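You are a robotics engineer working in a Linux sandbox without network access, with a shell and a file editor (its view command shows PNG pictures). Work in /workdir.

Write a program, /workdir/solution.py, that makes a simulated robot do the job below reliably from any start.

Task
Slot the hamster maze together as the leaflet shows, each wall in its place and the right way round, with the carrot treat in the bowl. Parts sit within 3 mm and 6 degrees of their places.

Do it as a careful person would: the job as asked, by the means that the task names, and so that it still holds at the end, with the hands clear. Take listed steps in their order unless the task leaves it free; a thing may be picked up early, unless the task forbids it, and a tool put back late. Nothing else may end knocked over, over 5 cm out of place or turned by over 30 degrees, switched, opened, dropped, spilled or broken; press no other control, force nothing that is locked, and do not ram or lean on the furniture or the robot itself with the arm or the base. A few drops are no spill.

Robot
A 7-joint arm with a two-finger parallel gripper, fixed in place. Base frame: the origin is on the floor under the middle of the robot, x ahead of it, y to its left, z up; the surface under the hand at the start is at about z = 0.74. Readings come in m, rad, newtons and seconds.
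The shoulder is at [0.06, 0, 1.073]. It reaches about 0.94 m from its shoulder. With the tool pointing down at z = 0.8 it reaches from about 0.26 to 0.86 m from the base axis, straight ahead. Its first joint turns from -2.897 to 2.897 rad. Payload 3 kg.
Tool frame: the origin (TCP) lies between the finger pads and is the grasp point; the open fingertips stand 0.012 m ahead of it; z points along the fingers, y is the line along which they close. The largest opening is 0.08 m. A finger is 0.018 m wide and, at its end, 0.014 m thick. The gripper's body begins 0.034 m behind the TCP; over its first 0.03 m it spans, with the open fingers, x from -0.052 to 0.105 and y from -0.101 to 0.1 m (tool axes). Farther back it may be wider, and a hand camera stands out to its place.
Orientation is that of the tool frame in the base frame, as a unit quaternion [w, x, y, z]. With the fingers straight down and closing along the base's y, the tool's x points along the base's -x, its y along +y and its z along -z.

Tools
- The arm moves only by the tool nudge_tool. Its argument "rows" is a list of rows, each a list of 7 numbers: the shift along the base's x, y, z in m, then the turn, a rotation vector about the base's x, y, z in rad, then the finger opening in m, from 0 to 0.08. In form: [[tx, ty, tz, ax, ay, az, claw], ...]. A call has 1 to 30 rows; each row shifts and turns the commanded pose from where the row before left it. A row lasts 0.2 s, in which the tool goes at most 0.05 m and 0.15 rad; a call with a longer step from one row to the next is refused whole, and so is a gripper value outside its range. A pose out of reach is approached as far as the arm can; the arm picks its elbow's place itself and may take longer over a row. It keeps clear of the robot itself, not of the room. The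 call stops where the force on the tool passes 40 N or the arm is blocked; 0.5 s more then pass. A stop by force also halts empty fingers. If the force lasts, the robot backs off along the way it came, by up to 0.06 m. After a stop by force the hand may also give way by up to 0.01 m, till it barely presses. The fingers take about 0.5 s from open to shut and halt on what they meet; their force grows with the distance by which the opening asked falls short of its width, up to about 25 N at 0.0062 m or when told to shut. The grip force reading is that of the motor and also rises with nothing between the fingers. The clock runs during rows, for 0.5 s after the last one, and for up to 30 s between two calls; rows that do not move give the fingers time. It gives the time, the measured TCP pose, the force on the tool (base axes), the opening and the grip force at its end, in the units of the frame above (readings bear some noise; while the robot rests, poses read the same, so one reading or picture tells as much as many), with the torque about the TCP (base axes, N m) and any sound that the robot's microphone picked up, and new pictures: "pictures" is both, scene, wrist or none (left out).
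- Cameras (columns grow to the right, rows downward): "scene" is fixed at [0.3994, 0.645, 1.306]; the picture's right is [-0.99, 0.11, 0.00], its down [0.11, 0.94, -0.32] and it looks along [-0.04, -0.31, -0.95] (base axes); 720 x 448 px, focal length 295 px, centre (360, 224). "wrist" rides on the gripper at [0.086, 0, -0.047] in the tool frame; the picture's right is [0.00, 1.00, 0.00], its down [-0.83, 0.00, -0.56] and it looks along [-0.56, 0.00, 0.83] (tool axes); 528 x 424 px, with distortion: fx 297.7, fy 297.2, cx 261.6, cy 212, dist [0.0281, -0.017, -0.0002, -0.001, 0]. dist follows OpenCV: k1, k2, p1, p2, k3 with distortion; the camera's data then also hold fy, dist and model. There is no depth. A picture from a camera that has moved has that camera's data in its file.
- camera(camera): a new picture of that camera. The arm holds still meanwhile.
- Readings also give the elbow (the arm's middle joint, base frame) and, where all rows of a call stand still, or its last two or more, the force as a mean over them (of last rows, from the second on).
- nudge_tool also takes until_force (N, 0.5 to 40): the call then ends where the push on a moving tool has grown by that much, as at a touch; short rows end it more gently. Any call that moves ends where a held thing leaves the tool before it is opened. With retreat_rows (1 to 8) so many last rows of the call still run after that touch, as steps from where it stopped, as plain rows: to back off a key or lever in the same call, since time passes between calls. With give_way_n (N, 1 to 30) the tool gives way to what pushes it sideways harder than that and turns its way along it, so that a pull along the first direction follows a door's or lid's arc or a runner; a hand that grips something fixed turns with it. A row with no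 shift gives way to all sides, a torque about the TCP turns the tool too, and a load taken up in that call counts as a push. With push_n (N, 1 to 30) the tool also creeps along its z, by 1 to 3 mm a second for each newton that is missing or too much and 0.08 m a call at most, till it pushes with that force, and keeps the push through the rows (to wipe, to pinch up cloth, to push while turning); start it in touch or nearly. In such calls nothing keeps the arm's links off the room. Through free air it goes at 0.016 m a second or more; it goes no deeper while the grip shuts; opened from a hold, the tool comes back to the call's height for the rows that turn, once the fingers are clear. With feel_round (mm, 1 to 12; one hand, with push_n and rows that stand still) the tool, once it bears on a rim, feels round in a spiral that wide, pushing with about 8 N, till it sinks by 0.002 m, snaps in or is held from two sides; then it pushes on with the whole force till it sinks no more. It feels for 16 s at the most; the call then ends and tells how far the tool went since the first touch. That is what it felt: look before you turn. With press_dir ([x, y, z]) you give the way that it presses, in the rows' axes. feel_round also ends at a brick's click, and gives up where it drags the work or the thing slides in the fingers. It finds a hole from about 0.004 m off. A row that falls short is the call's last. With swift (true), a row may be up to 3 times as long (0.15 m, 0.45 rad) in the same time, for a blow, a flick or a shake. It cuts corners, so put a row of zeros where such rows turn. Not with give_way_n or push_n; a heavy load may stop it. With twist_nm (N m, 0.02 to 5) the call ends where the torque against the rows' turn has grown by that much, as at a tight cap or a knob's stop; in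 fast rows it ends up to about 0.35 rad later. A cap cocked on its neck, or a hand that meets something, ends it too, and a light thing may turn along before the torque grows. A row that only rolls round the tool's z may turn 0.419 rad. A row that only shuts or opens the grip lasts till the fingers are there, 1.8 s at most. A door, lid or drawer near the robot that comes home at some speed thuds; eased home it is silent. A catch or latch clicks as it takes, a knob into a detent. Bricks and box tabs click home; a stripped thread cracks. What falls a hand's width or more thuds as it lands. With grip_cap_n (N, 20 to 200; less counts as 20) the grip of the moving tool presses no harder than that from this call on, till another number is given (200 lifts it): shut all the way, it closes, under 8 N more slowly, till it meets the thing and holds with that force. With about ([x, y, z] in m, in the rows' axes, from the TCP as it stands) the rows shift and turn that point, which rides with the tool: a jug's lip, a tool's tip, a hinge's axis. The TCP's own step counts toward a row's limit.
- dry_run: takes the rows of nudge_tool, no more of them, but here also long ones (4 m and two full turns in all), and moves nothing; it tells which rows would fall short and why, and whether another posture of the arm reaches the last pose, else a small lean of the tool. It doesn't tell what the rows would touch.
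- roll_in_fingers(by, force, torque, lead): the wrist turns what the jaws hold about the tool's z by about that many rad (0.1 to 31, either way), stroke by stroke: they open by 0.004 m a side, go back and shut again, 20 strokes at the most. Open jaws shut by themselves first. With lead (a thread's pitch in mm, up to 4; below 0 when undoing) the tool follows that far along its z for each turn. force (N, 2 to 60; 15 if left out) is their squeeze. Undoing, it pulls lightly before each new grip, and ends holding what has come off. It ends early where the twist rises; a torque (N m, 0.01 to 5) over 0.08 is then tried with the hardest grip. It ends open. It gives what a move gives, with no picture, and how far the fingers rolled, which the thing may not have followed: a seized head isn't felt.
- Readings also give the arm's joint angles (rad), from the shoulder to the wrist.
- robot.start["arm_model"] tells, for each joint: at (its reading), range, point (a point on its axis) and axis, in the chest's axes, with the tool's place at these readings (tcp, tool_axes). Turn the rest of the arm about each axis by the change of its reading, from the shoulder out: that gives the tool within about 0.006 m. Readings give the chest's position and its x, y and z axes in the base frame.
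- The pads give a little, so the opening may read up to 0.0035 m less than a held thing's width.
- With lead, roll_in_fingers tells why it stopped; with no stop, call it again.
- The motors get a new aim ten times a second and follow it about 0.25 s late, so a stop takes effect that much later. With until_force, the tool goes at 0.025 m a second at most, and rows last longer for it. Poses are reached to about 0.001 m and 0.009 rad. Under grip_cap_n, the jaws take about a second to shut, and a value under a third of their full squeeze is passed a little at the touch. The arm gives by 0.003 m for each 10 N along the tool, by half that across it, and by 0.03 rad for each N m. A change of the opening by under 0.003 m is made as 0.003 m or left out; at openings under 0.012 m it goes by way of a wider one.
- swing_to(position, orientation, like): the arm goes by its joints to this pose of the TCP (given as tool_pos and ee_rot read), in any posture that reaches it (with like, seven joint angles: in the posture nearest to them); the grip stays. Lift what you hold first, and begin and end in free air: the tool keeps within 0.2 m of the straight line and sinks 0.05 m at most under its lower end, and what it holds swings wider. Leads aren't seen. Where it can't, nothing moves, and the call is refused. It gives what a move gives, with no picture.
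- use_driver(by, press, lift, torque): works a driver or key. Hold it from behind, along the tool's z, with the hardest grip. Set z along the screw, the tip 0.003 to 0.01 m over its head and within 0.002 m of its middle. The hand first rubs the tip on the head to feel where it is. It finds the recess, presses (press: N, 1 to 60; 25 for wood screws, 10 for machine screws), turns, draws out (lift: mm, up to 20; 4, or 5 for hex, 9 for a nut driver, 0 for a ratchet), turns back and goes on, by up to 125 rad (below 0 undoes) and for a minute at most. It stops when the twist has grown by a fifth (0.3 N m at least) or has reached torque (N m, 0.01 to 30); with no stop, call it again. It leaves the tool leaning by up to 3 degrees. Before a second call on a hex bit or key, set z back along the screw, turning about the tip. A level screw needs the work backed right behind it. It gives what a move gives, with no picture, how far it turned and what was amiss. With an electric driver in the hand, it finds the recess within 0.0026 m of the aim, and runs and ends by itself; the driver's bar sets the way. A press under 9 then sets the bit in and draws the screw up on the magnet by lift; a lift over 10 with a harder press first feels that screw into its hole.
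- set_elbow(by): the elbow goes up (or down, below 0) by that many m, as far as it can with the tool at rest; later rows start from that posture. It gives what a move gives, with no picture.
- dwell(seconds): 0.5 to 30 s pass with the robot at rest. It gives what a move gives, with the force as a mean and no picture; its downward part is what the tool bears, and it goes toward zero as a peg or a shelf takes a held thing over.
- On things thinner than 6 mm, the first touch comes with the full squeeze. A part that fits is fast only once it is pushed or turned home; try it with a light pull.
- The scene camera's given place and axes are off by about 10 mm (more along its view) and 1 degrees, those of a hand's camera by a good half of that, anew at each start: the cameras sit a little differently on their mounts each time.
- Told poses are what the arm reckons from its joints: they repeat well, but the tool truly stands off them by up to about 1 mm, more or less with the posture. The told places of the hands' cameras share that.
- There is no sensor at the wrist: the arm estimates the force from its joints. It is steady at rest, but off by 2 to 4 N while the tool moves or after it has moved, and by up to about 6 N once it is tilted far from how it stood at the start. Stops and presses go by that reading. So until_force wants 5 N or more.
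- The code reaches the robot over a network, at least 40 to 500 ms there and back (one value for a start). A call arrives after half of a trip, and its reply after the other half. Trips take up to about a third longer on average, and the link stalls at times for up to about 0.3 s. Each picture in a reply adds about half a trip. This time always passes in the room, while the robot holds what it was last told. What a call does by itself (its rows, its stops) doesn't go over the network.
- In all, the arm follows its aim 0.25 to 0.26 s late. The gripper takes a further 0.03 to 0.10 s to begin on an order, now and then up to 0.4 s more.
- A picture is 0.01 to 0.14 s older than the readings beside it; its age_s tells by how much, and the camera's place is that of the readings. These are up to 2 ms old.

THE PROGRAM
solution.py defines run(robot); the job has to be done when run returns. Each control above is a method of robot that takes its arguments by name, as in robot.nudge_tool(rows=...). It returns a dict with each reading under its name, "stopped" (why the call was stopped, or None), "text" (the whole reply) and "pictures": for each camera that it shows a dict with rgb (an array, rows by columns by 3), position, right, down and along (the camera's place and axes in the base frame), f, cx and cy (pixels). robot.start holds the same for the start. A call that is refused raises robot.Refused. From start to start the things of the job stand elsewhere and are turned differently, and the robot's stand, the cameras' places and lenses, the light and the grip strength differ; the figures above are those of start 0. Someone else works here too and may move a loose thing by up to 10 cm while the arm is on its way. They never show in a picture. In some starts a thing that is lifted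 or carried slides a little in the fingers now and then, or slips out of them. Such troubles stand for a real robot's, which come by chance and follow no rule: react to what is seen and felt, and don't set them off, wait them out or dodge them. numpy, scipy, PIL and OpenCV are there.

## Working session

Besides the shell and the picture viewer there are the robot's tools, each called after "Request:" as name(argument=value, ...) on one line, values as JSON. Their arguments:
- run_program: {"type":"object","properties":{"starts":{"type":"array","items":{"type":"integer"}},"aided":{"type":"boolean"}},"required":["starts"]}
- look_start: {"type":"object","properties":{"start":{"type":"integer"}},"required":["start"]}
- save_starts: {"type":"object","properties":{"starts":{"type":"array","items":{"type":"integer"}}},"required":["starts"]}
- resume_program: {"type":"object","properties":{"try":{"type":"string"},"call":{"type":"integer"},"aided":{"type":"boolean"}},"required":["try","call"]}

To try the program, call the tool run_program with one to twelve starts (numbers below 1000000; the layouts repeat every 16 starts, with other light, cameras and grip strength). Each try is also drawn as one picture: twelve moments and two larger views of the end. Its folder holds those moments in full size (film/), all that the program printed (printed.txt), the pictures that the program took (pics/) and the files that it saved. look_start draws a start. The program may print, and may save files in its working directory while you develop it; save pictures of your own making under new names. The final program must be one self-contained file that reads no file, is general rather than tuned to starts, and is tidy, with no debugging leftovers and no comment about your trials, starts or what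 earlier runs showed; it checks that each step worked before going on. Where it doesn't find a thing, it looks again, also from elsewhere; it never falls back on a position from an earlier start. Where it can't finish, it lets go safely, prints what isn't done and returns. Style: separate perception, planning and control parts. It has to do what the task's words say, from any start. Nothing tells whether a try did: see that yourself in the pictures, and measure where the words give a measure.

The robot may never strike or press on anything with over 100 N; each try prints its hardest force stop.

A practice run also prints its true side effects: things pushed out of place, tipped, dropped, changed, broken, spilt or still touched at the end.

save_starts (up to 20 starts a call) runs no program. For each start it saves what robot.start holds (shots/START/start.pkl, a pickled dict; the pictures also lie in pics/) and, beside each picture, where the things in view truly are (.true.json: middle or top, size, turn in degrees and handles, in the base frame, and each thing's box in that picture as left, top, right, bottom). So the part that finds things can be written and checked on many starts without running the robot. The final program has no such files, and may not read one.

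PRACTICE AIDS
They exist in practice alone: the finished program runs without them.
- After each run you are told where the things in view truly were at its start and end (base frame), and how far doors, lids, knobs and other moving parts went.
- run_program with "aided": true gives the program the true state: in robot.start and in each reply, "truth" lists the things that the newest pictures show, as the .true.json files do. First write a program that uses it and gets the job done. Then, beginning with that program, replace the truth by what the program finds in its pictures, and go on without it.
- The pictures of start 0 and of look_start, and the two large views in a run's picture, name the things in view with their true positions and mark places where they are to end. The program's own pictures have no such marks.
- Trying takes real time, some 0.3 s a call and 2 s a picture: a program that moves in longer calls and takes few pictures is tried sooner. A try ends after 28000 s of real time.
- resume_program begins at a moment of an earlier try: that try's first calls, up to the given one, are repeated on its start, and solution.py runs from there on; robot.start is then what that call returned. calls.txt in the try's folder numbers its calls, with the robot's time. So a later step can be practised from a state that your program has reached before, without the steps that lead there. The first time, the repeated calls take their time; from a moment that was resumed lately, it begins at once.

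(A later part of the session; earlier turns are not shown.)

```bash
cd /workdir && ls && cat build.sh && python lint.py 120 && wc -l src/*.py
```

```text
build.sh
chk.py
cov1.txt
d1.py
d2.py
d_drag.py
d_neck.py
d_neck2.py
d_neck3.py
d_neck4.py
d_neck5.py
d_one.py
d_pry.py
d_w.py
d_x.py
dc.py
dev.py
dev_drop.py
dev_look.py
dev_slip.py
dev_wall.py
e.py
ed.py
fc.pkl
fc_55_59.pkl
fg6.pkl
fj.pkl
fj.txt
fj2.txt
fj3.txt
fw.pkl
geo.py
hue.pkl
last.py
lay.pkl
lg.sh
lint.py
lq.sh
lw.pkl
mkres.py
mont.py
old
old_sol.py
pics
runs
shots
sl.sh
sol.py
solution.py
src
start0
t_217.py
t_all.py
t_b.py
t_bowl.py
t_bowl2.py
t_c.py
t_car.py
t_car2.py
t_cf2.py
t_cf3.py
t_cf4.py
t_conf.py
t_cov.py
t_fc.py
t_fd.py
t_fe.py
t_ff.py
t_fg.py
t_fg2.py
t_fg3.py
t_fg4.py
t_fg5.py
t_fg6.py
t_fg7.py
t_fh.py
t_fi.py
t_fj.py
t_fw.py
t_fw2.py
t_fw3.py
t_fw4.py
t_fw5.py
t_fw6.py
t_gx.py
t_h1.py
t_h2.py
t_h3.py
t_h4.py
t_held.py
t_hue.py
t_lay.py
t_lean.py
t_lw.py
t_mv.py
t_obj.py
t_ov.py
t_p.py
t_plan.py
t_post.py
t_post2.py
t_post3.py
t_pry.py
t_q6.py
t_rail.py
t_reach.py
t_rel.py
t_rs.py
t_rs2.py
t_rs3.py
t_rs4.py
t_rs5.py
t_rs6.py
t_sl.py
t_sl2.py
t_slide.py
t_slot.py
t_surv.py
t_tr.py
t_track.py
t_true.py
t_x.py
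t_y.py
tl.py
v
xlib.py
xsetup.py
#!/bin/sh
cd /workdir; cat src/[0-9]*.py > sol.py; cp sol.py solution.py
[ "$1" = dev ] && cat dev.py >> solution.py
python -c "import solution"
unused run
local likeliest {'row'}
local measure {'view'}
long []
   110 src/10_base.py
   176 src/20_kit.py
   389 src/30_see.py
   593 src/40_parts.py
   581 src/50_plan.py
   106 src/60_arm.py
   734 src/70_job.py
  2689 total
```

```bash
cd /workdir && cat chk.py && cat sl.sh && cat dev.py && ls old runs | tail -80
```

```text
import numpy as np,sys
# rows: start yaw floor(x y) | green yellow blue brown | brown red white pink brown | gpost rpost bowl carrot  (mm)
T={'g':(0,-79),'y':(0,-19),'b':(0,41),'br':(0,101),'c0':(-120,11),'red':(-60,11),'wh':(0,11),'pk':(60,11),'c4':(120,11),'gp':(-126,-109),'rp':(90,-109),'bowl':(90,-49),'car':(90,-49)}
for l in sys.stdin:
    v=list(map(float,l.split())); a=np.radians(v[1]); R=np.array([[np.cos(a),-np.sin(a)],[np.sin(a),np.cos(a)]])
    p=(np.array(v[4:]).reshape(-1,2)-v[2:4])@R
    if p[4,0]>0: p[[4,8]]=p[[8,4]]
    e=np.linalg.norm(p-np.array(list(T.values())),axis=1); print(int(v[0]),'worst %.1f'%e[:-1].max(),list(T)[e[:-1].argmax()],'carrot %.1f'%e[-1])
#!/bin/bash
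# short log from a call number on: sl.sh try from [to]
awk -v a=$2 -v b=${3:-9999} '/^   #/{n=substr($1,2)+0} n>=a && n<=b' runs/$1/log.txt | grep -v "^   #\|measure\|sight\|rises\|overview" | sed 's/TRUE c/T/; s/ tilt.*//; s/  */ /g' | cut -c1-${W:-140}


# ---- development log (not part of the final program)
import pickle as _pickle, time as _time, base64 as _b64, traceback as _tb
np.set_printoptions(precision=1, suppress=True, linewidth=190)
_BEFORE = [None]; _LAST = [0]; _STATE = {}; _RESUME = None; _LOG = []; _JOB = [None]; _N = [0]; _TXT = []; _TRUTH = {}; _SUM = []
_print = print
def _log(*a): _TXT.append(' '.join(str(x) for x in a))
def print(*a): _log('>>', *a); _print(f'#{_N[0]}', *a)
def _r(T, ref=None):
    d, r = difference(T, np.eye(4) if ref is None else ref); return f"{d*1000} {r/DEG}"
def _truth(part):
    arm = _JOB[0].arm; reply = arm.robot.last
    c = [t for t in reply.get('truth') or [] if all(w in t['name'] for w in part.name.split()) and 'centre' in t]
    if not c or part.frame is None: return ''
    ref = apply(part.frame, part.middle)
    t = min(c, key=lambda t: np.linalg.norm(apply(inverse(arm.frame), t['centre']) - ref))
    return f"TRUE c{apply(inverse(arm.frame), t['centre'])*1000} yaw {t['yaw']-np.arctan2(arm.frame[1,0],arm.frame[0,0])/DEG:.0f} tilt {t['tilt']} z{(np.array(t['foot_top_z'])-.765)*1000}"
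def _p(part, frame=None):
    frame = part.frame if frame is None else frame
    if frame is None: return 'None'
    return f"c{apply(frame, part.middle)*1000} yaw {np.arctan2(frame[1,0],frame[0,0])/DEG:.1f} roll {np.arctan2(frame[2,1],frame[2,2])/DEG:.1f} pitch {-np.arcsin(frame[2,0])/DEG:.1f}"
class _Robot:
    def __init__(self, robot):
        self._r = robot; self.start = robot.start; self.last = {}; self.Refused = robot.Refused
        if _RESUME: self.start = {**_pickle.loads(_b64.b64decode(_RESUME))['start'], **robot.start}
    def __getattr__(self, name):
        f = getattr(self._r, name)
        def call(**k):
            job = _JOB[0]
            _STATE[_N[0]] = dict(frames=[(p.frame, p.rest, p in job.done) for p in job.parts], held=job.held is not None, floor=job.survey and job.survey.floor, before=_BEFORE[0], board=job.arm.frame)
            rep = f(**k); _N[0] += 1
            if name == 'camera':
                self.last = rep
                d = {c: {**p, 'rgb': cv2.imencode('.png', np.asarray(p['rgb'], np.uint8))[1]} for c, p in rep['pictures'].items()}
                _LOG.append(dict(n=_N[0], pictures=d, truth=rep.get('truth'), gap=job.arm.gap, held=job.held and (job.held.part.name, job.held.in_hand), frames=[(p.name, p.frame) for p in job.parts], floor=job.survey and job.survey.floor, board=job.arm.frame))
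                _LAST[0] = len(_LOG) - 1
            elif name != 'dry_run':
                A = job.arm; T = inverse(A.frame) @ turned(tool_pose(rep), A.skew)
                extra = [l[:100] for l in rep['text'].split('\n') if 'sound' in l or 'hear' in l or 'reach' in l]
                _log(f"   #{_N[0]} {name[:5]} t{rep['clock']:.0f} at{T[:3,3]*1000} off{_r(T, A.aim)} F{A.frame[:3,:3].T@rep['contact_force']} gap {rep['finger_gap']*1000:.1f} q3 {rep['joint angles'][2]:.2f} w{rep['joint angles'][4]:.1f},{rep['joint angles'][5]:.1f}", ('TOUCH' if 'changed by as much' in (rep['stopped'] or '') else (rep['stopped'] or '').replace('stopped in ','')[:45]), *extra)
            return rep
        return call
def _wrap(cls, name, after=None, before=None):
    f = cls[name] if isinstance(cls, dict) else getattr(cls, name)
    def g(self, *a, **k):
        if before: before(self, *a, **k)
        r = f(self, *a, **k)
        if after: after(self, r, *a, **k)
        return r
    if isinstance(cls, dict): cls[name] = g
    else: setattr(cls, name, g)
def _after_measure(self, r, view): _log(f"  pic{len(_LOG)-1} measure {r} slid {_r(self.in_hand, self.gripped)}")
_wrap(HeldRound, 'measure', _after_measure); _wrap(HeldWall, 'measure', _after_measure)
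_wrap(Job, 'sight_load', lambda self, r: _log('  sight', _p(self.held.part), _truth(self.held.part)))
def _before_fit(self, part, *a): _log(f'== {part.name} (call {_N[0]})'); _SUM.append(_N[0])
_wrap(Job, 'overview', lambda self, r, *a: _log(f' overview pics {len(_LOG)-2} {len(_LOG)-1}'))
_wrap(Job, 'fit', before=_before_fit)
_wrap(Job, 'take', before=lambda self, part, hold: _log(f" take {_p(part)} hold {hold[:3,3]*1000} lean {np.arcsin(-hold[2,0])/DEG:.0f}", _truth(part)))
_wrap(Job, 'find', lambda self, r, part: _log(f" found pic{len(_LOG)-1} {_p(part)}", _truth(part)))
_wrap(globals(), 'confirm', lambda part, r, *a: _log(f" confirm pic{len(_LOG)-1} {part.name} {r[1]:.2f} {_p(part, r[0])}", _truth(part)))
for _f in ('locate_bowl', 'locate_carrot', 'locate_post'):
    _wrap(globals(), _f, lambda part, r, *a: _log(f" locate pic{len(_LOG)-1} {r[1]:.2f} {_p(part, r[0])}"))
_wrap(globals(), 'carrot_in_bowl', lambda part, r, *a: _log(f" carrot in bowl pic{len(_LOG)-1} {r}", _truth(part)))
_wrap(Job, 'find_maze_floor', lambda self, r: _log('board', _r(self.survey.board), 'quality', round(self.survey.quality, 2), 'mount', _r(self.survey.mount, MOUNT), 'skew', np.round(self.survey.skew / DEG, 2).tolist()))
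_wrap(Job, 'read_rack', lambda self, r, shape: _log('rack', [(w.colour, np.round(w.frame[:2, 3] * 1000, 1).tolist(), round(np.arctan2(w.frame[1,0], w.frame[0,0]) / DEG)) for w in self.walls(shape)]))
def _init(self, r, robot):
    _JOB[0] = self
    if _RESUME:
        st = _pickle.loads(_b64.b64decode(_RESUME)); _N[0] = st['call']
        self.survey = Survey.__new__(Survey); self.survey.skew = np.zeros(3); self.survey.__dict__.update(st['survey']); self.arm.skew = self.survey.skew; self.set_board(self.survey.board)
        for p, (f, rest, d) in zip(self.parts, st['frames']):
            p.frame, p.rest = f, rest
            if d: self.done.append(p)
        self.prepare = lambda: None
        if st.get('before'):
            k = next(k for k, p in enumerate(self.parts) if p not in self.done); w = self.parts[k]; w.rest = st['before']['frames'][k][0]
            pics = [Picture({**l['pictures']['wrist'], 'rgb': cv2.imdecode(l['pictures']['wrist']['rgb'], 1)}, l['gap']) for l in st['before']['logs']]
            self.before = {w.shape: [self.survey.view(p, self.others(w)) for p in pics]}
_wrap(Job, '__init__', _init)
_wrap(Survey, 'slid_to', lambda self, r, views, last, o: r is last or _log(' ' + o.__name__[:5], 'moved', _r(r)))
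_wrap(globals(), 'place_in_slot', lambda views, r, *a: _log(f" in slot pic{len(_LOG)-1} {r[0][:3,3]*1000} {r[1]:.2f}"))
_wrap(Job, 'rises', lambda self, r, goal: _log('  rises', r * 1000))
_wrap(Job, 'press_home', lambda self, r, wall: _log(' pressed', _p(wall)))
_wrap(Job, 'rack', before=lambda self: _log(' rack'))
_run = run
def run(robot):
    t0 = _time.time()
    try: _run(_Robot(robot))
    except Exception: print(_tb.format_exc()[-700:])
    finally:
        sv = _JOB[0].survey
        _pickle.dump(dict(start={k: _JOB[0].start[k] for k in ('arm_model', 'chest position')}, log=_LOG, state=_STATE, survey=sv and dict(board=sv.board, mount=sv.mount, skew=sv.skew, edge_bias=sv.edge_bias)), open('log.pkl', 'wb'))
        open('log.txt', 'w').write('\n'.join(_TXT) + '\n')
        _print('calls', np.diff(_SUM + [_N[0]]).tolist(), 'pics', len(_LOG), 'real', round(_time.time() - t0))
_wrap(Job, 'rake', lambda self, r, part, plan: _log(' raked', _p(part)), before=lambda self, part, plan: _log(' rake', _p(part)))
_wrap(globals(), 'search_wall', lambda w, r, *a: _log(f' search pic{len(_LOG)-1} {_p(w, r)}'))
_wrap(globals(), 'locate_wall', lambda w, r, *a: _log(f' locate pic{len(_LOG)-1} {r[1]:.2f} {_p(w, r[0])}'))
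_wrap(Job, 'pinch', before=lambda self, wall, tool, o, hold: _log(' pinch', _p(wall), _truth(wall), f"hold{hold[:3,3]*1000} roll {np.arccos(-tool[2,2])/DEG:.0f}"))
_wrap(Job, 'lay_on_trestle', before=lambda self, wall, t, h, w, p: _log(' trestle', _r(t), f"hold{h[:3,3]*1000} width {w*1000:.0f} tilt {np.arccos(min(1,abs(h[1,2])))/DEG:.0f} to {_p(wall, p)}"))
_wrap(globals(), 'way_up', lambda t, r, *a: r.any() and _log(' aside', r * 1000))
_wrap(Job, 'shove', before=lambda self, wall, a, end: _log(' shove', _p(wall), 'to', _p(wall, end), 'tool', _r(a[0]), a[-1][:3, 3] * 1000))
_wrap(Job, 'right', before=lambda self, wall, a, way: _log(' right', _p(wall), 'tool', _r(a[0]), 'to', a[-1][:3, 3] * 1000))
053_start194
054_start190
054_start195
054_start196
054_start197
054_start198
054_start199
054_start200
054_start201
054_start202
054_start203
054_start204
054_start205
055_start0
055_start1
055_start10
055_start11
055_start12
055_start13
055_start14
055_start2
055_start3
055_start4
055_start5
055_start9
056_start5
057_start5
058_start12
059_start0
059_start1
059_start10
059_start11
059_start12
059_start13
059_start14
059_start2
059_start4
059_start5
059_start7
059_start9
060_start0
060_start10
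060_start11
060_start12
060_start14
060_start2
060_start4
060_start7
060_start9
061_start11
062_start11
063_start206
063_start207
063_start208
063_start209
063_start210
063_start211
063_start212
063_start213
063_start214
063_start215
063_start216
063_start217
064_start206
065_start206
066_start206
067_start206
068_start206
069_start206
069_start209
069_start217
069_start218
069_start219
069_start220
069_start221
069_start222
069_start223
069_start224
069_start225
069_start226
```

```bash
cd /workdir && ./build.sh && cp solution.py old/solution_plain_070.py && wc solution.py && grep -n "open(\|pickle\|import " solution.py
```

```text
  2689  16252 134431 solution.py
7:from dataclasses import dataclass
8:from functools import cache, partial
9:from itertools import islice, pairwise, product
10:from typing import Callable
12:import cv2
13:import numpy as np
14:from scipy import ndimage
15:from scipy.optimize import least_squares, linear_sum_assignment, linprog
16:from scipy.spatial.transform import Rotation
```

Request:
run_program(starts=[227,228,229,230,231,232,233,234,235,236,237,238])

```text
start 227: the program ran to its end; ended at 566 s after 320 calls; force stops 0; side effects: none; picture: runs/070_start227/film.png
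truly, at the start (base frame, m): green long wall middle [0.388, 0.566, 0.79], turned -45.0 degrees; yellow long wall middle [0.459, 0.637, 0.79], turned -45.0 degrees; blue long wall middle [0.353, 0.531, 0.79], turned -45.0 degrees; brown long wall middle [0.424, 0.602, 0.79], turned -45.0 degrees; brown cross wall middle [0.769, 0.193, 0.784], turned -45.0 degrees; red cross wall middle [0.832, 0.129, 0.784], turned -45.0 degrees; white cross wall middle [0.737, 0.225, 0.784], turned -45.0 degrees; pink cross wall middle [0.8, 0.161, 0.784], turned -45.0 degrees; brown cross wall middle [0.864, 0.098, 0.784], turned -45.0 degrees; green marker post middle [0.263, 0.522, 0.809], turned -45.0 degrees; red marker post middle [0.305, 0.479, 0.809], turned -45.0 degrees; treat bowl middle [0.311, 0.359, 0.758], turned -20.0 degrees; carrot treat middle [0.624, 0.034, 0.747], turned -176.0 degrees; maze floor middle [0.595, 0.344, 0.757], turned -45.0 degrees; hamster maze work board middle [0.571, 0.349, 0.752], turned -45.0 degrees
truly, at the end (base frame, m): green long wall middle [0.539, 0.288, 0.794], turned -45.0 degrees; yellow long wall middle [0.582, 0.331, 0.794], turned -45.0 degrees; blue long wall middle [0.624, 0.373, 0.794], turned -45.0 degrees; brown long wall middle [0.667, 0.416, 0.794], turned -45.0 degrees; brown cross wall middle [0.518, 0.437, 0.8], turned -45.0 degrees; red cross wall middle [0.561, 0.394, 0.8], turned -45.0 degrees; white cross wall middle [0.603, 0.352, 0.8], turned -45.0 degrees; pink cross wall middle [0.646, 0.31, 0.8], turned -45.0 degrees; brown cross wall middle [0.688, 0.267, 0.8], turned -45.0 degrees; green marker post middle [0.429, 0.356, 0.813], turned -122.0 degrees; red marker post middle [0.581, 0.204, 0.813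], turned -103.0 degrees; treat bowl middle [0.624, 0.247, 0.766], turned 12.0 degrees; carrot treat middle [0.625, 0.245, 0.765], turned 143.0 degrees; maze floor middle [0.595, 0.344, 0.757], turned -45.0 degrees; hamster maze work board middle [0.571, 0.349, 0.752], turned -45.0 degrees; leaflet middle [0.786, 0.563, 0.873], turned -45.0 degrees
The maze is complete.

start 228: the program ran to its end; ended at 1002 s after 478 calls; force stops 0; side effects: none; picture: runs/070_start228/film.png
truly, at the start (base frame, m): green long wall middle [0.459, 0.496, 0.79], turned -45.0 degrees; yellow long wall middle [0.53, 0.566, 0.79], turned -45.0 degrees; blue long wall middle [0.424, 0.46, 0.79], turned -45.0 degrees; brown long wall middle [0.494, 0.531, 0.79], turned -45.0 degrees; brown cross wall middle [0.839, 0.122, 0.784], turned -45.0 degrees; red cross wall middle [0.903, 0.059, 0.784], turned -45.0 degrees; white cross wall middle [0.808, 0.154, 0.784], turned -45.0 degrees; pink cross wall middle [0.871, 0.091, 0.784], turned -45.0 degrees; brown cross wall middle [0.935, 0.027, 0.784], turned -45.0 degrees; green marker post middle [0.334, 0.451, 0.809], turned -45.0 degrees; red marker post middle [0.376, 0.409, 0.809], turned -45.0 degrees; treat bowl middle [0.453, 0.305, 0.762], turned -140.0 degrees; carrot treat middle [0.733, 0.112, 0.756], turned -51.0 degrees; hamster maze work board middle [0.641, 0.278, 0.752], turned -45.0 degrees; maze floor middle [0.665, 0.274, 0.757], turned -45.0 degrees
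truly, at the end (base frame, m): green long wall middle [0.61, 0.218, 0.794], turned -45.0 degrees; yellow long wall middle [0.652, 0.26, 0.794], turned -45.0 degrees; blue long wall middle [0.695, 0.303, 0.794], turned -45.0 degrees; brown long wall middle [0.737, 0.345, 0.794], turned -45.0 degrees; brown cross wall middle [0.589, 0.366, 0.8], turned -45.0 degrees; red cross wall middle [0.631, 0.324, 0.8], turned -45.0 degrees; white cross wall middle [0.674, 0.281, 0.8], turned -45.0 degrees; pink cross wall middle [0.716, 0.239, 0.8], turned -45.0 degrees; brown cross wall middle [0.758, 0.197, 0.8], turned -45.0 degrees; green marker post middle [0.5, 0.286, 0.813], turned -101.0 degrees; red marker post middle [0.652, 0.133, 0.813], turned -90.0 degrees; treat bowl middle [0.695, 0.175, 0.766], turned -79.0 degrees; carrot treat middle [0.695, 0.176, 0.765], turned -45.0 degrees; maze floor middle [0.666, 0.274, 0.757], turned -45.0 degrees; hamster maze work board middle [0.641, 0.278, 0.752], turned -45.0 degrees; leaflet middle [0.888, 0.497, 0.873], turned -40.0 degrees
The maze is complete.

start 229: the program ran to its end; ended at 637 s after 344 calls; force stops 0; side effects: none; picture: runs/070_start229/film.png
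truly, at the start (base frame, m): green long wall middle [0.424, 0.531, 0.79], turned -45.0 degrees; yellow long wall middle [0.494, 0.602, 0.79], turned -45.0 degrees; blue long wall middle [0.388, 0.496, 0.79], turned -45.0 degrees; brown long wall middle [0.459, 0.566, 0.79], turned -45.0 degrees; brown cross wall middle [0.804, 0.158, 0.784], turned -45.0 degrees; red cross wall middle [0.868, 0.094, 0.784], turned -45.0 degrees; white cross wall middle [0.772, 0.189, 0.784], turned -45.0 degrees; pink cross wall middle [0.836, 0.126, 0.784], turned -45.0 degrees; brown cross wall middle [0.899, 0.062, 0.784], turned -45.0 degrees; green marker post middle [0.298, 0.486, 0.809], turned -45.0 degrees; red marker post middle [0.341, 0.444, 0.809], turned -45.0 degrees; treat bowl middle [0.326, 0.337, 0.757], turned 36.0 degrees
truly, at the end (base frame, m): green long wall middle [0.574, 0.253, 0.794], turned -45.0 degrees; yellow long wall middle [0.617, 0.296, 0.794], turned -45.0 degrees; blue long wall middle [0.659, 0.338, 0.794], turned -45.0 degrees; brown long wall middle [0.702, 0.38, 0.794], turned -45.0 degrees; brown cross wall middle [0.554, 0.402, 0.8], turned -45.0 degrees; red cross wall middle [0.596, 0.359, 0.8], turned -45.0 degrees; white cross wall middle [0.638, 0.317, 0.8], turned -45.0 degrees; pink cross wall middle [0.681, 0.274, 0.8], turned -45.0 degrees; brown cross wall middle [0.723, 0.232, 0.8], turned -45.0 degrees; green marker post middle [0.464, 0.321, 0.813], turned -104.0 degrees; red marker post middle [0.617, 0.169, 0.813], turned -90.0 degrees; treat bowl middle [0.659, 0.211, 0.766], turned 77.0 degrees; carrot treat middle [0.66, 0.212, 0.765], turned -135.0 degrees; maze floor middle [0.63, 0.309, 0.757], turned -45.0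 degrees; hamster maze work board middle [0.606, 0.313, 0.752], turned -45.0 degrees; leaflet middle [0.867, 0.498, 0.873], turned -51.0 degrees
The maze is complete.

start 230: the program ran to its end; ended at 595 s after 338 calls; force stops 0; side effects: none; picture: runs/070_start230/film.png
truly, at the start (base frame, m): green long wall middle [0.424, 0.531, 0.79], turned -45.0 degrees; yellow long wall middle [0.494, 0.602, 0.79], turned -45.0 degrees; blue long wall middle [0.388, 0.496, 0.79], turned -45.0 degrees; brown long wall middle [0.459, 0.566, 0.79], turned -45.0 degrees; brown cross wall middle [0.804, 0.158, 0.784], turned -45.0 degrees; red cross wall middle [0.868, 0.094, 0.784], turned -45.0 degrees; white cross wall middle [0.772, 0.189, 0.784], turned -45.0 degrees; pink cross wall middle [0.836, 0.126, 0.784], turned -45.0 degrees; brown cross wall middle [0.899, 0.062, 0.784], turned -45.0 degrees; green marker post middle [0.298, 0.486, 0.809], turned -45.0 degrees; red marker post middle [0.341, 0.444, 0.809], turned -45.0 degrees; treat bowl middle [0.317, 0.345, 0.757], turned 131.0 degrees; carrot treat middle [0.622, 0.081, 0.756], turned 142.0 degrees; hamster maze work board middle [0.606, 0.313, 0.752], turned -45.0 degrees; maze floor middle [0.63, 0.309, 0.757], turned -45.0 degrees
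truly, at the end (base frame, m): green long wall middle [0.574, 0.253, 0.794], turned -45.0 degrees; yellow long wall middle [0.617, 0.296, 0.794], turned -45.0 degrees; blue long wall middle [0.659, 0.338, 0.794], turned -45.0 degrees; brown long wall middle [0.702, 0.381, 0.794], turned -45.0 degrees; brown cross wall middle [0.554, 0.402, 0.8], turned -45.0 degrees; red cross wall middle [0.596, 0.36, 0.8], turned -45.0 degrees; white cross wall middle [0.638, 0.317, 0.8], turned -45.0 degrees; pink cross wall middle [0.681, 0.275, 0.8], turned -45.0 degrees; brown cross wall middle [0.723, 0.232, 0.8], turned -45.0 degrees; green marker post middle [0.464, 0.321, 0.813], turned -103.0 degrees; red marker post middle [0.617, 0.168, 0.813], turned -90.0 degrees; treat bowl middle [0.66, 0.21, 0.766], turned 166.0 degrees; carrot treat middle [0.661, 0.212, 0.765], turned 135.0 degrees; maze floor middle [0.63, 0.309, 0.757], turned -45.0 degrees; hamster maze work board middle [0.606, 0.313, 0.752], turned -45.0 degrees; leaflet middle [0.834, 0.507, 0.873], turned -49.0 degrees
The maze is complete.

start 231: the program ran to its end; ended at 551 s after 339 calls; force stops 0; side effects: none; picture: runs/070_start231/film.png
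truly, at the start (base frame, m): green long wall middle [0.388, 0.566, 0.79], turned -45.0 degrees; yellow long wall middle [0.459, 0.637, 0.79], turned -45.0 degrees; blue long wall middle [0.353, 0.531, 0.79], turned -45.0 degrees; brown long wall middle [0.424, 0.602, 0.79], turned -45.0 degrees; brown cross wall middle [0.769, 0.193, 0.784], turned -45.0 degrees; red cross wall middle [0.832, 0.129, 0.784], turned -45.0 degrees; white cross wall middle [0.737, 0.225, 0.784], turned -45.0 degrees; pink cross wall middle [0.8, 0.161, 0.784], turned -45.0 degrees; brown cross wall middle [0.864, 0.098, 0.784], turned -45.0 degrees; green marker post middle [0.263, 0.522, 0.809], turned -45.0 degrees; red marker post middle [0.305, 0.479, 0.809], turned -45.0 degrees; treat bowl middle [0.35, 0.445, 0.762], turned 90.0 degrees; carrot treat middle [0.618, 0.075, 0.756], turned -4.0 degrees; hamster maze work board middle [0.571, 0.349, 0.752], turned -45.0 degrees
truly, at the end (base frame, m): green long wall middle [0.539, 0.289, 0.794], turned -45.0 degrees; yellow long wall middle [0.581, 0.331, 0.794], turned -45.0 degrees; blue long wall middle [0.624, 0.374, 0.794], turned -45.0 degrees; brown long wall middle [0.666, 0.416, 0.794], turned -45.0 degrees; brown cross wall middle [0.518, 0.438, 0.8], turned -45.0 degrees; red cross wall middle [0.561, 0.395, 0.8], turned -45.0 degrees; white cross wall middle [0.603, 0.353, 0.8], turned -45.0 degrees; pink cross wall middle [0.645, 0.31, 0.8], turned -45.0 degrees; brown cross wall middle [0.688, 0.268, 0.8], turned -45.0 degrees; green marker post middle [0.429, 0.355, 0.814], turned -122.0 degrees; red marker post middle [0.581, 0.204, 0.813], turned -102.0 degrees; treat bowl middle [0.624, 0.246, 0.766],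 turned -15.0 degrees; carrot treat middle [0.625, 0.247, 0.765], turned 45.0 degrees; maze floor middle [0.595, 0.344, 0.757], turned -45.0 degrees; hamster maze work board middle [0.571, 0.349, 0.752], turned -45.0 degrees; leaflet middle [0.807, 0.573, 0.873], turned -41.0 degrees
brown cross wall: it slipped out of the fingers
The maze is complete.

start 232: the program ran to its end; ended at 659 s after 354 calls; force stops 0; side effects: none; picture: runs/070_start232/film.png
truly, at the start (base frame, m): green long wall middle [0.424, 0.531, 0.79], turned -45.0 degrees; yellow long wall middle [0.494, 0.602, 0.79], turned -45.0 degrees; blue long wall middle [0.388, 0.496, 0.79], turned -45.0 degrees; brown long wall middle [0.459, 0.566, 0.79], turned -45.0 degrees; brown cross wall middle [0.804, 0.158, 0.784], turned -45.0 degrees; red cross wall middle [0.868, 0.094, 0.784], turned -45.0 degrees; white cross wall middle [0.772, 0.189, 0.784], turned -45.0 degrees; pink cross wall middle [0.836, 0.126, 0.784], turned -45.0 degrees; brown cross wall middle [0.899, 0.062, 0.784], turned -45.0 degrees; green marker post middle [0.298, 0.486, 0.809], turned -45.0 degrees; red marker post middle [0.341, 0.444, 0.809], turned -45.0 degrees; treat bowl middle [0.346, 0.383, 0.762], turned 90.0 degrees; carrot treat middle [0.607, 0.127, 0.756], turned -9.0 degrees
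truly, at the end (base frame, m): green long wall middle [0.575, 0.254, 0.794], turned -45.0 degrees; yellow long wall middle [0.618, 0.296, 0.794], turned -45.0 degrees; blue long wall middle [0.66, 0.339, 0.794], turned -45.0 degrees; brown long wall middle [0.702, 0.381, 0.794], turned -45.0 degrees; brown cross wall middle [0.554, 0.402, 0.8], turned -45.0 degrees; red cross wall middle [0.596, 0.36, 0.8], turned -45.0 degrees; white cross wall middle [0.639, 0.317, 0.8], turned -45.0 degrees; pink cross wall middle [0.681, 0.275, 0.8], turned -45.0 degrees; brown cross wall middle [0.724, 0.233, 0.8], turned -45.0 degrees; green marker post middle [0.464, 0.321, 0.813], turned -102.0 degrees; red marker post middle [0.617, 0.168, 0.813], turned -90.0 degrees; treat bowl middle [0.66, 0.21, 0.766], turned 135.0 degrees; carrot treat middle [0.66, 0.212, 0.765], turned -59.0 degrees; maze floor middle [0.63, 0.309, 0.757], turned -45.0 degrees; hamster maze work board middle [0.606, 0.313, 0.752], turned -45.0 degrees; leaflet middle [0.852, 0.479, 0.873], turned -49.0 degrees
blue long wall: it slid in the fingers
The maze is complete.

start 233: the program ran to its end; ended at 593 s after 336 calls; force stops 0; side effects: none; picture: runs/070_start233/film.png
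truly, at the start (base frame, m): green long wall middle [0.317, 0.566, 0.79], turned -45.0 degrees; yellow long wall middle [0.388, 0.637, 0.79], turned -45.0 degrees; blue long wall middle [0.282, 0.531, 0.79], turned -45.0 degrees; brown long wall middle [0.353, 0.602, 0.79], turned -45.0 degrees; brown cross wall middle [0.698, 0.193, 0.784], turned -45.0 degrees; red cross wall middle [0.762, 0.129, 0.784], turned -45.0 degrees; white cross wall middle [0.666, 0.225, 0.784], turned -45.0 degrees; pink cross wall middle [0.73, 0.161, 0.784], turned -45.0 degrees; brown cross wall middle [0.793, 0.098, 0.784], turned -45.0 degrees; green marker post middle [0.192, 0.522, 0.809], turned -45.0 degrees; red marker post middle [0.235, 0.479, 0.809], turned -45.0 degrees; treat bowl middle [0.286, 0.403, 0.762], turned -90.0 degrees; carrot treat middle [0.572, 0.018, 0.747], turned -101.0 degrees
truly, at the end (base frame, m): green long wall middle [0.469, 0.289, 0.794], turned -45.0 degrees; yellow long wall middle [0.511, 0.331, 0.794], turned -45.0 degrees; blue long wall middle [0.553, 0.373, 0.794], turned -45.0 degrees; brown long wall middle [0.596, 0.416, 0.794], turned -45.0 degrees; brown cross wall middle [0.447, 0.437, 0.8], turned -45.0 degrees; red cross wall middle [0.49, 0.395, 0.8], turned -45.0 degrees; white cross wall middle [0.532, 0.352, 0.8], turned -45.0 degrees; pink cross wall middle [0.575, 0.31, 0.8], turned -45.0 degrees; brown cross wall middle [0.618, 0.267, 0.8], turned -45.0 degrees; green marker post middle [0.358, 0.357, 0.813], turned -122.0 degrees; red marker post middle [0.511, 0.204, 0.813], turned -122.0 degrees; treat bowl middle [0.553, 0.246, 0.766], turned -90.0 degrees; carrot treat middle [0.553, 0.247, 0.765], turned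 127.0 degrees; maze floor middle [0.524, 0.345, 0.757], turned -45.0 degrees; hamster maze work board middle [0.5, 0.349, 0.752], turned -45.0 degrees; leaflet middle [0.733, 0.601, 0.873], turned -33.0 degrees
The maze is complete.

start 234: the program ran to its end; ended at 870 s after 457 calls; force stops 0; side effects: none; picture: runs/070_start234/film.png
truly, at the start (base frame, m): green long wall middle [0.353, 0.531, 0.79], turned -45.0 degrees; yellow long wall middle [0.424, 0.602, 0.79], turned -45.0 degrees; blue long wall middle [0.317, 0.496, 0.79], turned -45.0 degrees; brown long wall middle [0.388, 0.566, 0.79], turned -45.0 degrees; brown cross wall middle [0.733, 0.158, 0.784], turned -45.0 degrees; red cross wall middle [0.797, 0.094, 0.784], turned -45.0 degrees; white cross wall middle [0.701, 0.19, 0.784], turned -45.0 degrees; pink cross wall middle [0.765, 0.126, 0.784], turned -45.0 degrees; brown cross wall middle [0.829, 0.062, 0.784], turned -45.0 degrees; green marker post middle [0.228, 0.486, 0.809], turned -45.0 degrees; red marker post middle [0.27, 0.444, 0.809], turned -45.0 degrees; treat bowl middle [0.335, 0.339, 0.762], turned -148.0 degrees; carrot treat middle [0.53, 0.091, 0.756], turned -59.0 degrees
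truly, at the end (base frame, m): green long wall middle [0.504, 0.253, 0.794], turned -45.0 degrees; yellow long wall middle [0.547, 0.296, 0.794], turned -45.0 degrees; blue long wall middle [0.589, 0.338, 0.794], turned -45.0 degrees; brown long wall middle [0.631, 0.381, 0.794], turned -45.0 degrees; brown cross wall middle [0.483, 0.402, 0.8], turned -45.0 degrees; red cross wall middle [0.525, 0.36, 0.8], turned -45.0 degrees; white cross wall middle [0.567, 0.317, 0.8], turned -45.0 degrees; pink cross wall middle [0.61, 0.275, 0.8], turned -45.0 degrees; brown cross wall middle [0.653, 0.232, 0.8], turned 135.0 degrees; green marker post middle [0.393, 0.322, 0.813], turned -123.0 degrees; red marker post middle [0.546, 0.168, 0.813], turned -73.0 degrees; treat bowl middle [0.588, 0.21, 0.766], turned -164.0 degrees; carrot treat middle [0.587, 0.211, 0.765], turned -45.0 degrees; maze floor middle [0.559, 0.309, 0.757], turned -45.0 degrees; hamster maze work board middle [0.535, 0.313, 0.752], turned -45.0 degrees; leaflet middle [0.793, 0.509, 0.873], turned -35.0 degrees
pink cross wall: it slipped out of the fingers
brown cross wall: it slipped out of the fingers
The maze is complete.

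start 235: the program ran to its end; ended at 554 s after 328 calls; force stops 0; side effects: none; picture: runs/070_start235/film.png
truly, at the start (base frame, m): green long wall middle [0.317, 0.566, 0.79], turned -45.0 degrees; yellow long wall middle [0.388, 0.637, 0.79], turned -45.0 degrees; blue long wall middle [0.282, 0.531, 0.79], turned -45.0 degrees; brown long wall middle [0.353, 0.602, 0.79], turned -45.0 degrees; brown cross wall middle [0.698, 0.193, 0.784], turned -45.0 degrees; red cross wall middle [0.762, 0.129, 0.784], turned -45.0 degrees; white cross wall middle [0.666, 0.225, 0.784], turned -45.0 degrees; pink cross wall middle [0.73, 0.161, 0.784], turned -45.0 degrees; brown cross wall middle [0.793, 0.098, 0.784], turned -45.0 degrees; green marker post middle [0.192, 0.522, 0.809], turned -45.0 degrees; red marker post middle [0.235, 0.479, 0.809], turned -45.0 degrees; treat bowl middle [0.256, 0.433, 0.762], turned -34.0 degrees; carrot treat middle [0.477, 0.153, 0.756], turned -30.0 degrees; hamster maze work board middle [0.5, 0.349, 0.752], turned -45.0 degrees; maze floor middle [0.524, 0.344, 0.757], turned -45.0 degrees
truly, at the end (base frame, m): green long wall middle [0.468, 0.289, 0.794], turned -45.0 degrees; yellow long wall middle [0.511, 0.331, 0.794], turned -45.0 degrees; blue long wall middle [0.553, 0.373, 0.794], turned -45.0 degrees; brown long wall middle [0.596, 0.416, 0.794], turned -45.0 degrees; brown cross wall middle [0.447, 0.437, 0.8], turned -45.0 degrees; red cross wall middle [0.49, 0.395, 0.8], turned -45.0 degrees; white cross wall middle [0.532, 0.352, 0.8], turned -45.0 degrees; pink cross wall middle [0.574, 0.31, 0.8], turned -45.0 degrees; brown cross wall middle [0.617, 0.267, 0.8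], turned -45.0 degrees; green marker post middle [0.358, 0.358, 0.814], turned -122.0 degrees; red marker post middle [0.51, 0.204, 0.813], turned -122.0 degrees; treat bowl middle [0.553, 0.246, 0.766], turned -139.0 degrees; carrot treat middle [0.553, 0.246, 0.765], turned -45.0 degrees; maze floor middle [0.524, 0.344, 0.757], turned -45.0 degrees; hamster maze work board middle [0.5, 0.349, 0.752], turned -45.0 degrees; leaflet middle [0.767, 0.503, 0.873], turned -40.0 degrees
The maze is complete.

start 236: the program ran to its end; ended at 998 s after 425 calls; force stops 0; side effects: none; picture: runs/070_start236/film.png
truly, at the start (base frame, m): green long wall middle [0.353, 0.602, 0.79], turned -45.0 degrees; yellow long wall middle [0.424, 0.672, 0.79], turned -45.0 degrees; blue long wall middle [0.317, 0.566, 0.79], turned -45.0 degrees; brown long wall middle [0.388, 0.637, 0.79], turned -45.0 degrees; brown cross wall middle [0.733, 0.228, 0.784], turned -45.0 degrees; red cross wall middle [0.797, 0.165, 0.784], turned -45.0 degrees; white cross wall middle [0.701, 0.26, 0.784], turned -45.0 degrees; pink cross wall middle [0.765, 0.197, 0.784], turned -45.0 degrees; brown cross wall middle [0.829, 0.133, 0.784], turned -45.0 degrees; green marker post middle [0.228, 0.557, 0.809], turned -45.0 degrees; red marker post middle [0.27, 0.515, 0.809], turned -45.0 degrees; treat bowl middle [0.329, 0.421, 0.762], turned -72.0 degrees; carrot treat middle [0.537, 0.176, 0.756], turned 49.0 degrees; maze floor middle [0.559, 0.38, 0.757], turned -45.0 degrees
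truly, at the end (base frame, m): green long wall middle [0.504, 0.324, 0.794], turned -45.0 degrees; yellow long wall middle [0.547, 0.366, 0.794], turned -45.0 degrees; blue long wall middle [0.589, 0.409, 0.794], turned -45.0 degrees; brown long wall middle [0.631, 0.451, 0.794], turned -45.0 degrees; brown cross wall middle [0.483, 0.473, 0.8], turned -45.0 degrees; red cross wall middle [0.525, 0.43, 0.8], turned -45.0 degrees; white cross wall middle [0.568, 0.388, 0.8], turned -45.0 degrees; pink cross wall middle [0.61, 0.345, 0.8], turned -45.0 degrees; brown cross wall middle [0.653, 0.303, 0.8], turned -45.0 degrees; green marker post middle [0.393, 0.392, 0.813], turned -121.0 degrees; red marker post middle [0.546, 0.239, 0.813], turned -124.0 degrees; treat bowl middle [0.588, 0.282, 0.766], turned -70.0 degrees; carrot treat middle [0.589, 0.282, 0.765], turned 46.0 degrees; maze floor middle [0.559, 0.38, 0.757], turned -45.0 degrees; hamster maze work board middle [0.535, 0.384, 0.752], turned -45.0 degrees; leaflet middle [0.772, 0.631, 0.873], turned -48.0 degrees
brown long wall: it slipped out of the fingers
The maze is complete.

start 237: the program ran to its end; ended at 596 s after 325 calls; force stops 0; side effects: none; picture: runs/070_start237/film.png
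truly, at the start (base frame, m): green long wall middle [0.625, 0.226, 0.79], turned -90.0 degrees; yellow long wall middle [0.725, 0.226, 0.79], turned -90.0 degrees; blue long wall middle [0.575, 0.226, 0.79], turned -90.0 degrees; brown long wall middle [0.675, 0.226, 0.79], turned -90.0 degrees; brown cross wall middle [0.63, -0.307, 0.784], turned -90.0 degrees; red cross wall middle [0.63, -0.397, 0.784], turned -90.0 degrees; white cross wall middle [0.63, -0.262, 0.784], turned -90.0 degrees; pink cross wall middle [0.63, -0.352, 0.784], turned -90.0 degrees; brown cross wall middle [0.63, -0.442, 0.784], turned -90.0 degrees; green marker post middle [0.505, 0.283, 0.809], turned -90.0 degrees; red marker post middle [0.505, 0.223, 0.809], turned -90.0 degrees; treat bowl middle [0.482, 0.169, 0.762], turned -143.0 degrees; carrot treat middle [0.418, -0.195, 0.747], turned 121.0 degrees; maze floor middle [0.614, -0.077, 0.757], turned -90.0 degrees; hamster maze work board middle [0.6, -0.057, 0.752], turned -90.0 degrees
truly, at the end (base frame, m): green long wall middle [0.535, -0.077, 0.794], turned -90.0 degrees; yellow long wall middle [0.595, -0.077, 0.794], turned -90.0 degrees; blue long wall middle [0.655, -0.077, 0.794], turned -90.0 degrees; brown long wall middle [0.715, -0.077, 0.794], turned -90.0 degrees; brown cross wall middle [0.626, 0.043, 0.8], turned -90.0 degrees; red cross wall middle [0.626, -0.017, 0.8], turned -90.0 degrees; white cross wall middle [0.625, -0.077, 0.8], turned -90.0 degrees; pink cross wall middle [0.625, -0.138, 0.8], turned -90.0 degrees; brown cross wall middle [0.625, -0.197, 0.8], turned -90.0 degrees; green marker post middle [0.505, 0.049, 0.813], turned -167.0 degrees; red marker post middle [0.505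, -0.167, 0.813], turned -169.0 degrees; treat bowl middle [0.565, -0.167, 0.766], turned -113.0 degrees; carrot treat middle [0.564, -0.167, 0.769], turned 163.0 degrees; maze floor middle [0.614, -0.077, 0.757], turned -90.0 degrees; hamster maze work board middle [0.6, -0.057, 0.752], turned -90.0 degrees; leaflet middle [0.923, -0.163, 0.873], turned -95.0 degrees
The maze is complete.

start 238: the program ran to its end; ended at 669 s after 328 calls; force stops 0; side effects: none; picture: runs/070_start238/film.png
truly, at the start (base frame, m): green long wall middle [0.388, 0.496, 0.79], turned -45.0 degrees; yellow long wall middle [0.459, 0.566, 0.79], turned -45.0 degrees; blue long wall middle [0.353, 0.46, 0.79], turned -45.0 degrees; brown long wall middle [0.424, 0.531, 0.79], turned -45.0 degrees; brown cross wall middle [0.769, 0.122, 0.784], turned -45.0 degrees; red cross wall middle [0.832, 0.059, 0.784], turned -45.0 degrees; white cross wall middle [0.737, 0.154, 0.784], turned -45.0 degrees; pink cross wall middle [0.8, 0.091, 0.784], turned -45.0 degrees; brown cross wall middle [0.864, 0.027, 0.784], turned -45.0 degrees; green marker post middle [0.263, 0.451, 0.809], turned -45.0 degrees; red marker post middle [0.305, 0.409, 0.809], turned -45.0 degrees; treat bowl middle [0.321, 0.338, 0.762], turned -21.0 degrees; carrot treat middle [0.518, 0.069, 0.747], turned 143.0 degrees; maze floor middle [0.595, 0.274, 0.757], turned -45.0 degrees; hamster maze work board middle [0.571, 0.278, 0.752], turned -45.0 degrees
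truly, at the end (base frame, m): green long wall middle [0.539, 0.218, 0.794], turned -45.0 degrees; yellow long wall middle [0.581, 0.26, 0.794], turned -45.0 degrees; blue long wall middle [0.624, 0.302, 0.794], turned -45.0 degrees; brown long wall middle [0.667, 0.345, 0.794], turned -45.0 degrees; brown cross wall middle [0.517, 0.366, 0.8], turned -45.0 degrees; red cross wall middle [0.56, 0.324, 0.8], turned -45.0 degrees; white cross wall middle [0.602, 0.281, 0.8], turned -45.0 degrees; pink cross wall middle [0.645, 0.239, 0.8], turned -45.0 degrees; brown cross wall middle [0.688, 0.196, 0.8], turned -45.0 degrees; green marker post middle [0.428, 0.285, 0.814], turned -101.0 degrees; red marker post middle [0.581, 0.133, 0.813], turned -91.0 degrees; treat bowl middle [0.624, 0.175, 0.766], turned 14.0 degrees; carrot treat middle [0.623, 0.175, 0.765], turned 135.0 degrees; maze floor middle [0.595, 0.274, 0.757], turned -45.0 degrees; hamster maze work board middle [0.571, 0.278, 0.752], turned -45.0 degrees; leaflet middle [0.837, 0.446, 0.873], turned -46.0 degrees
The maze is complete.
```

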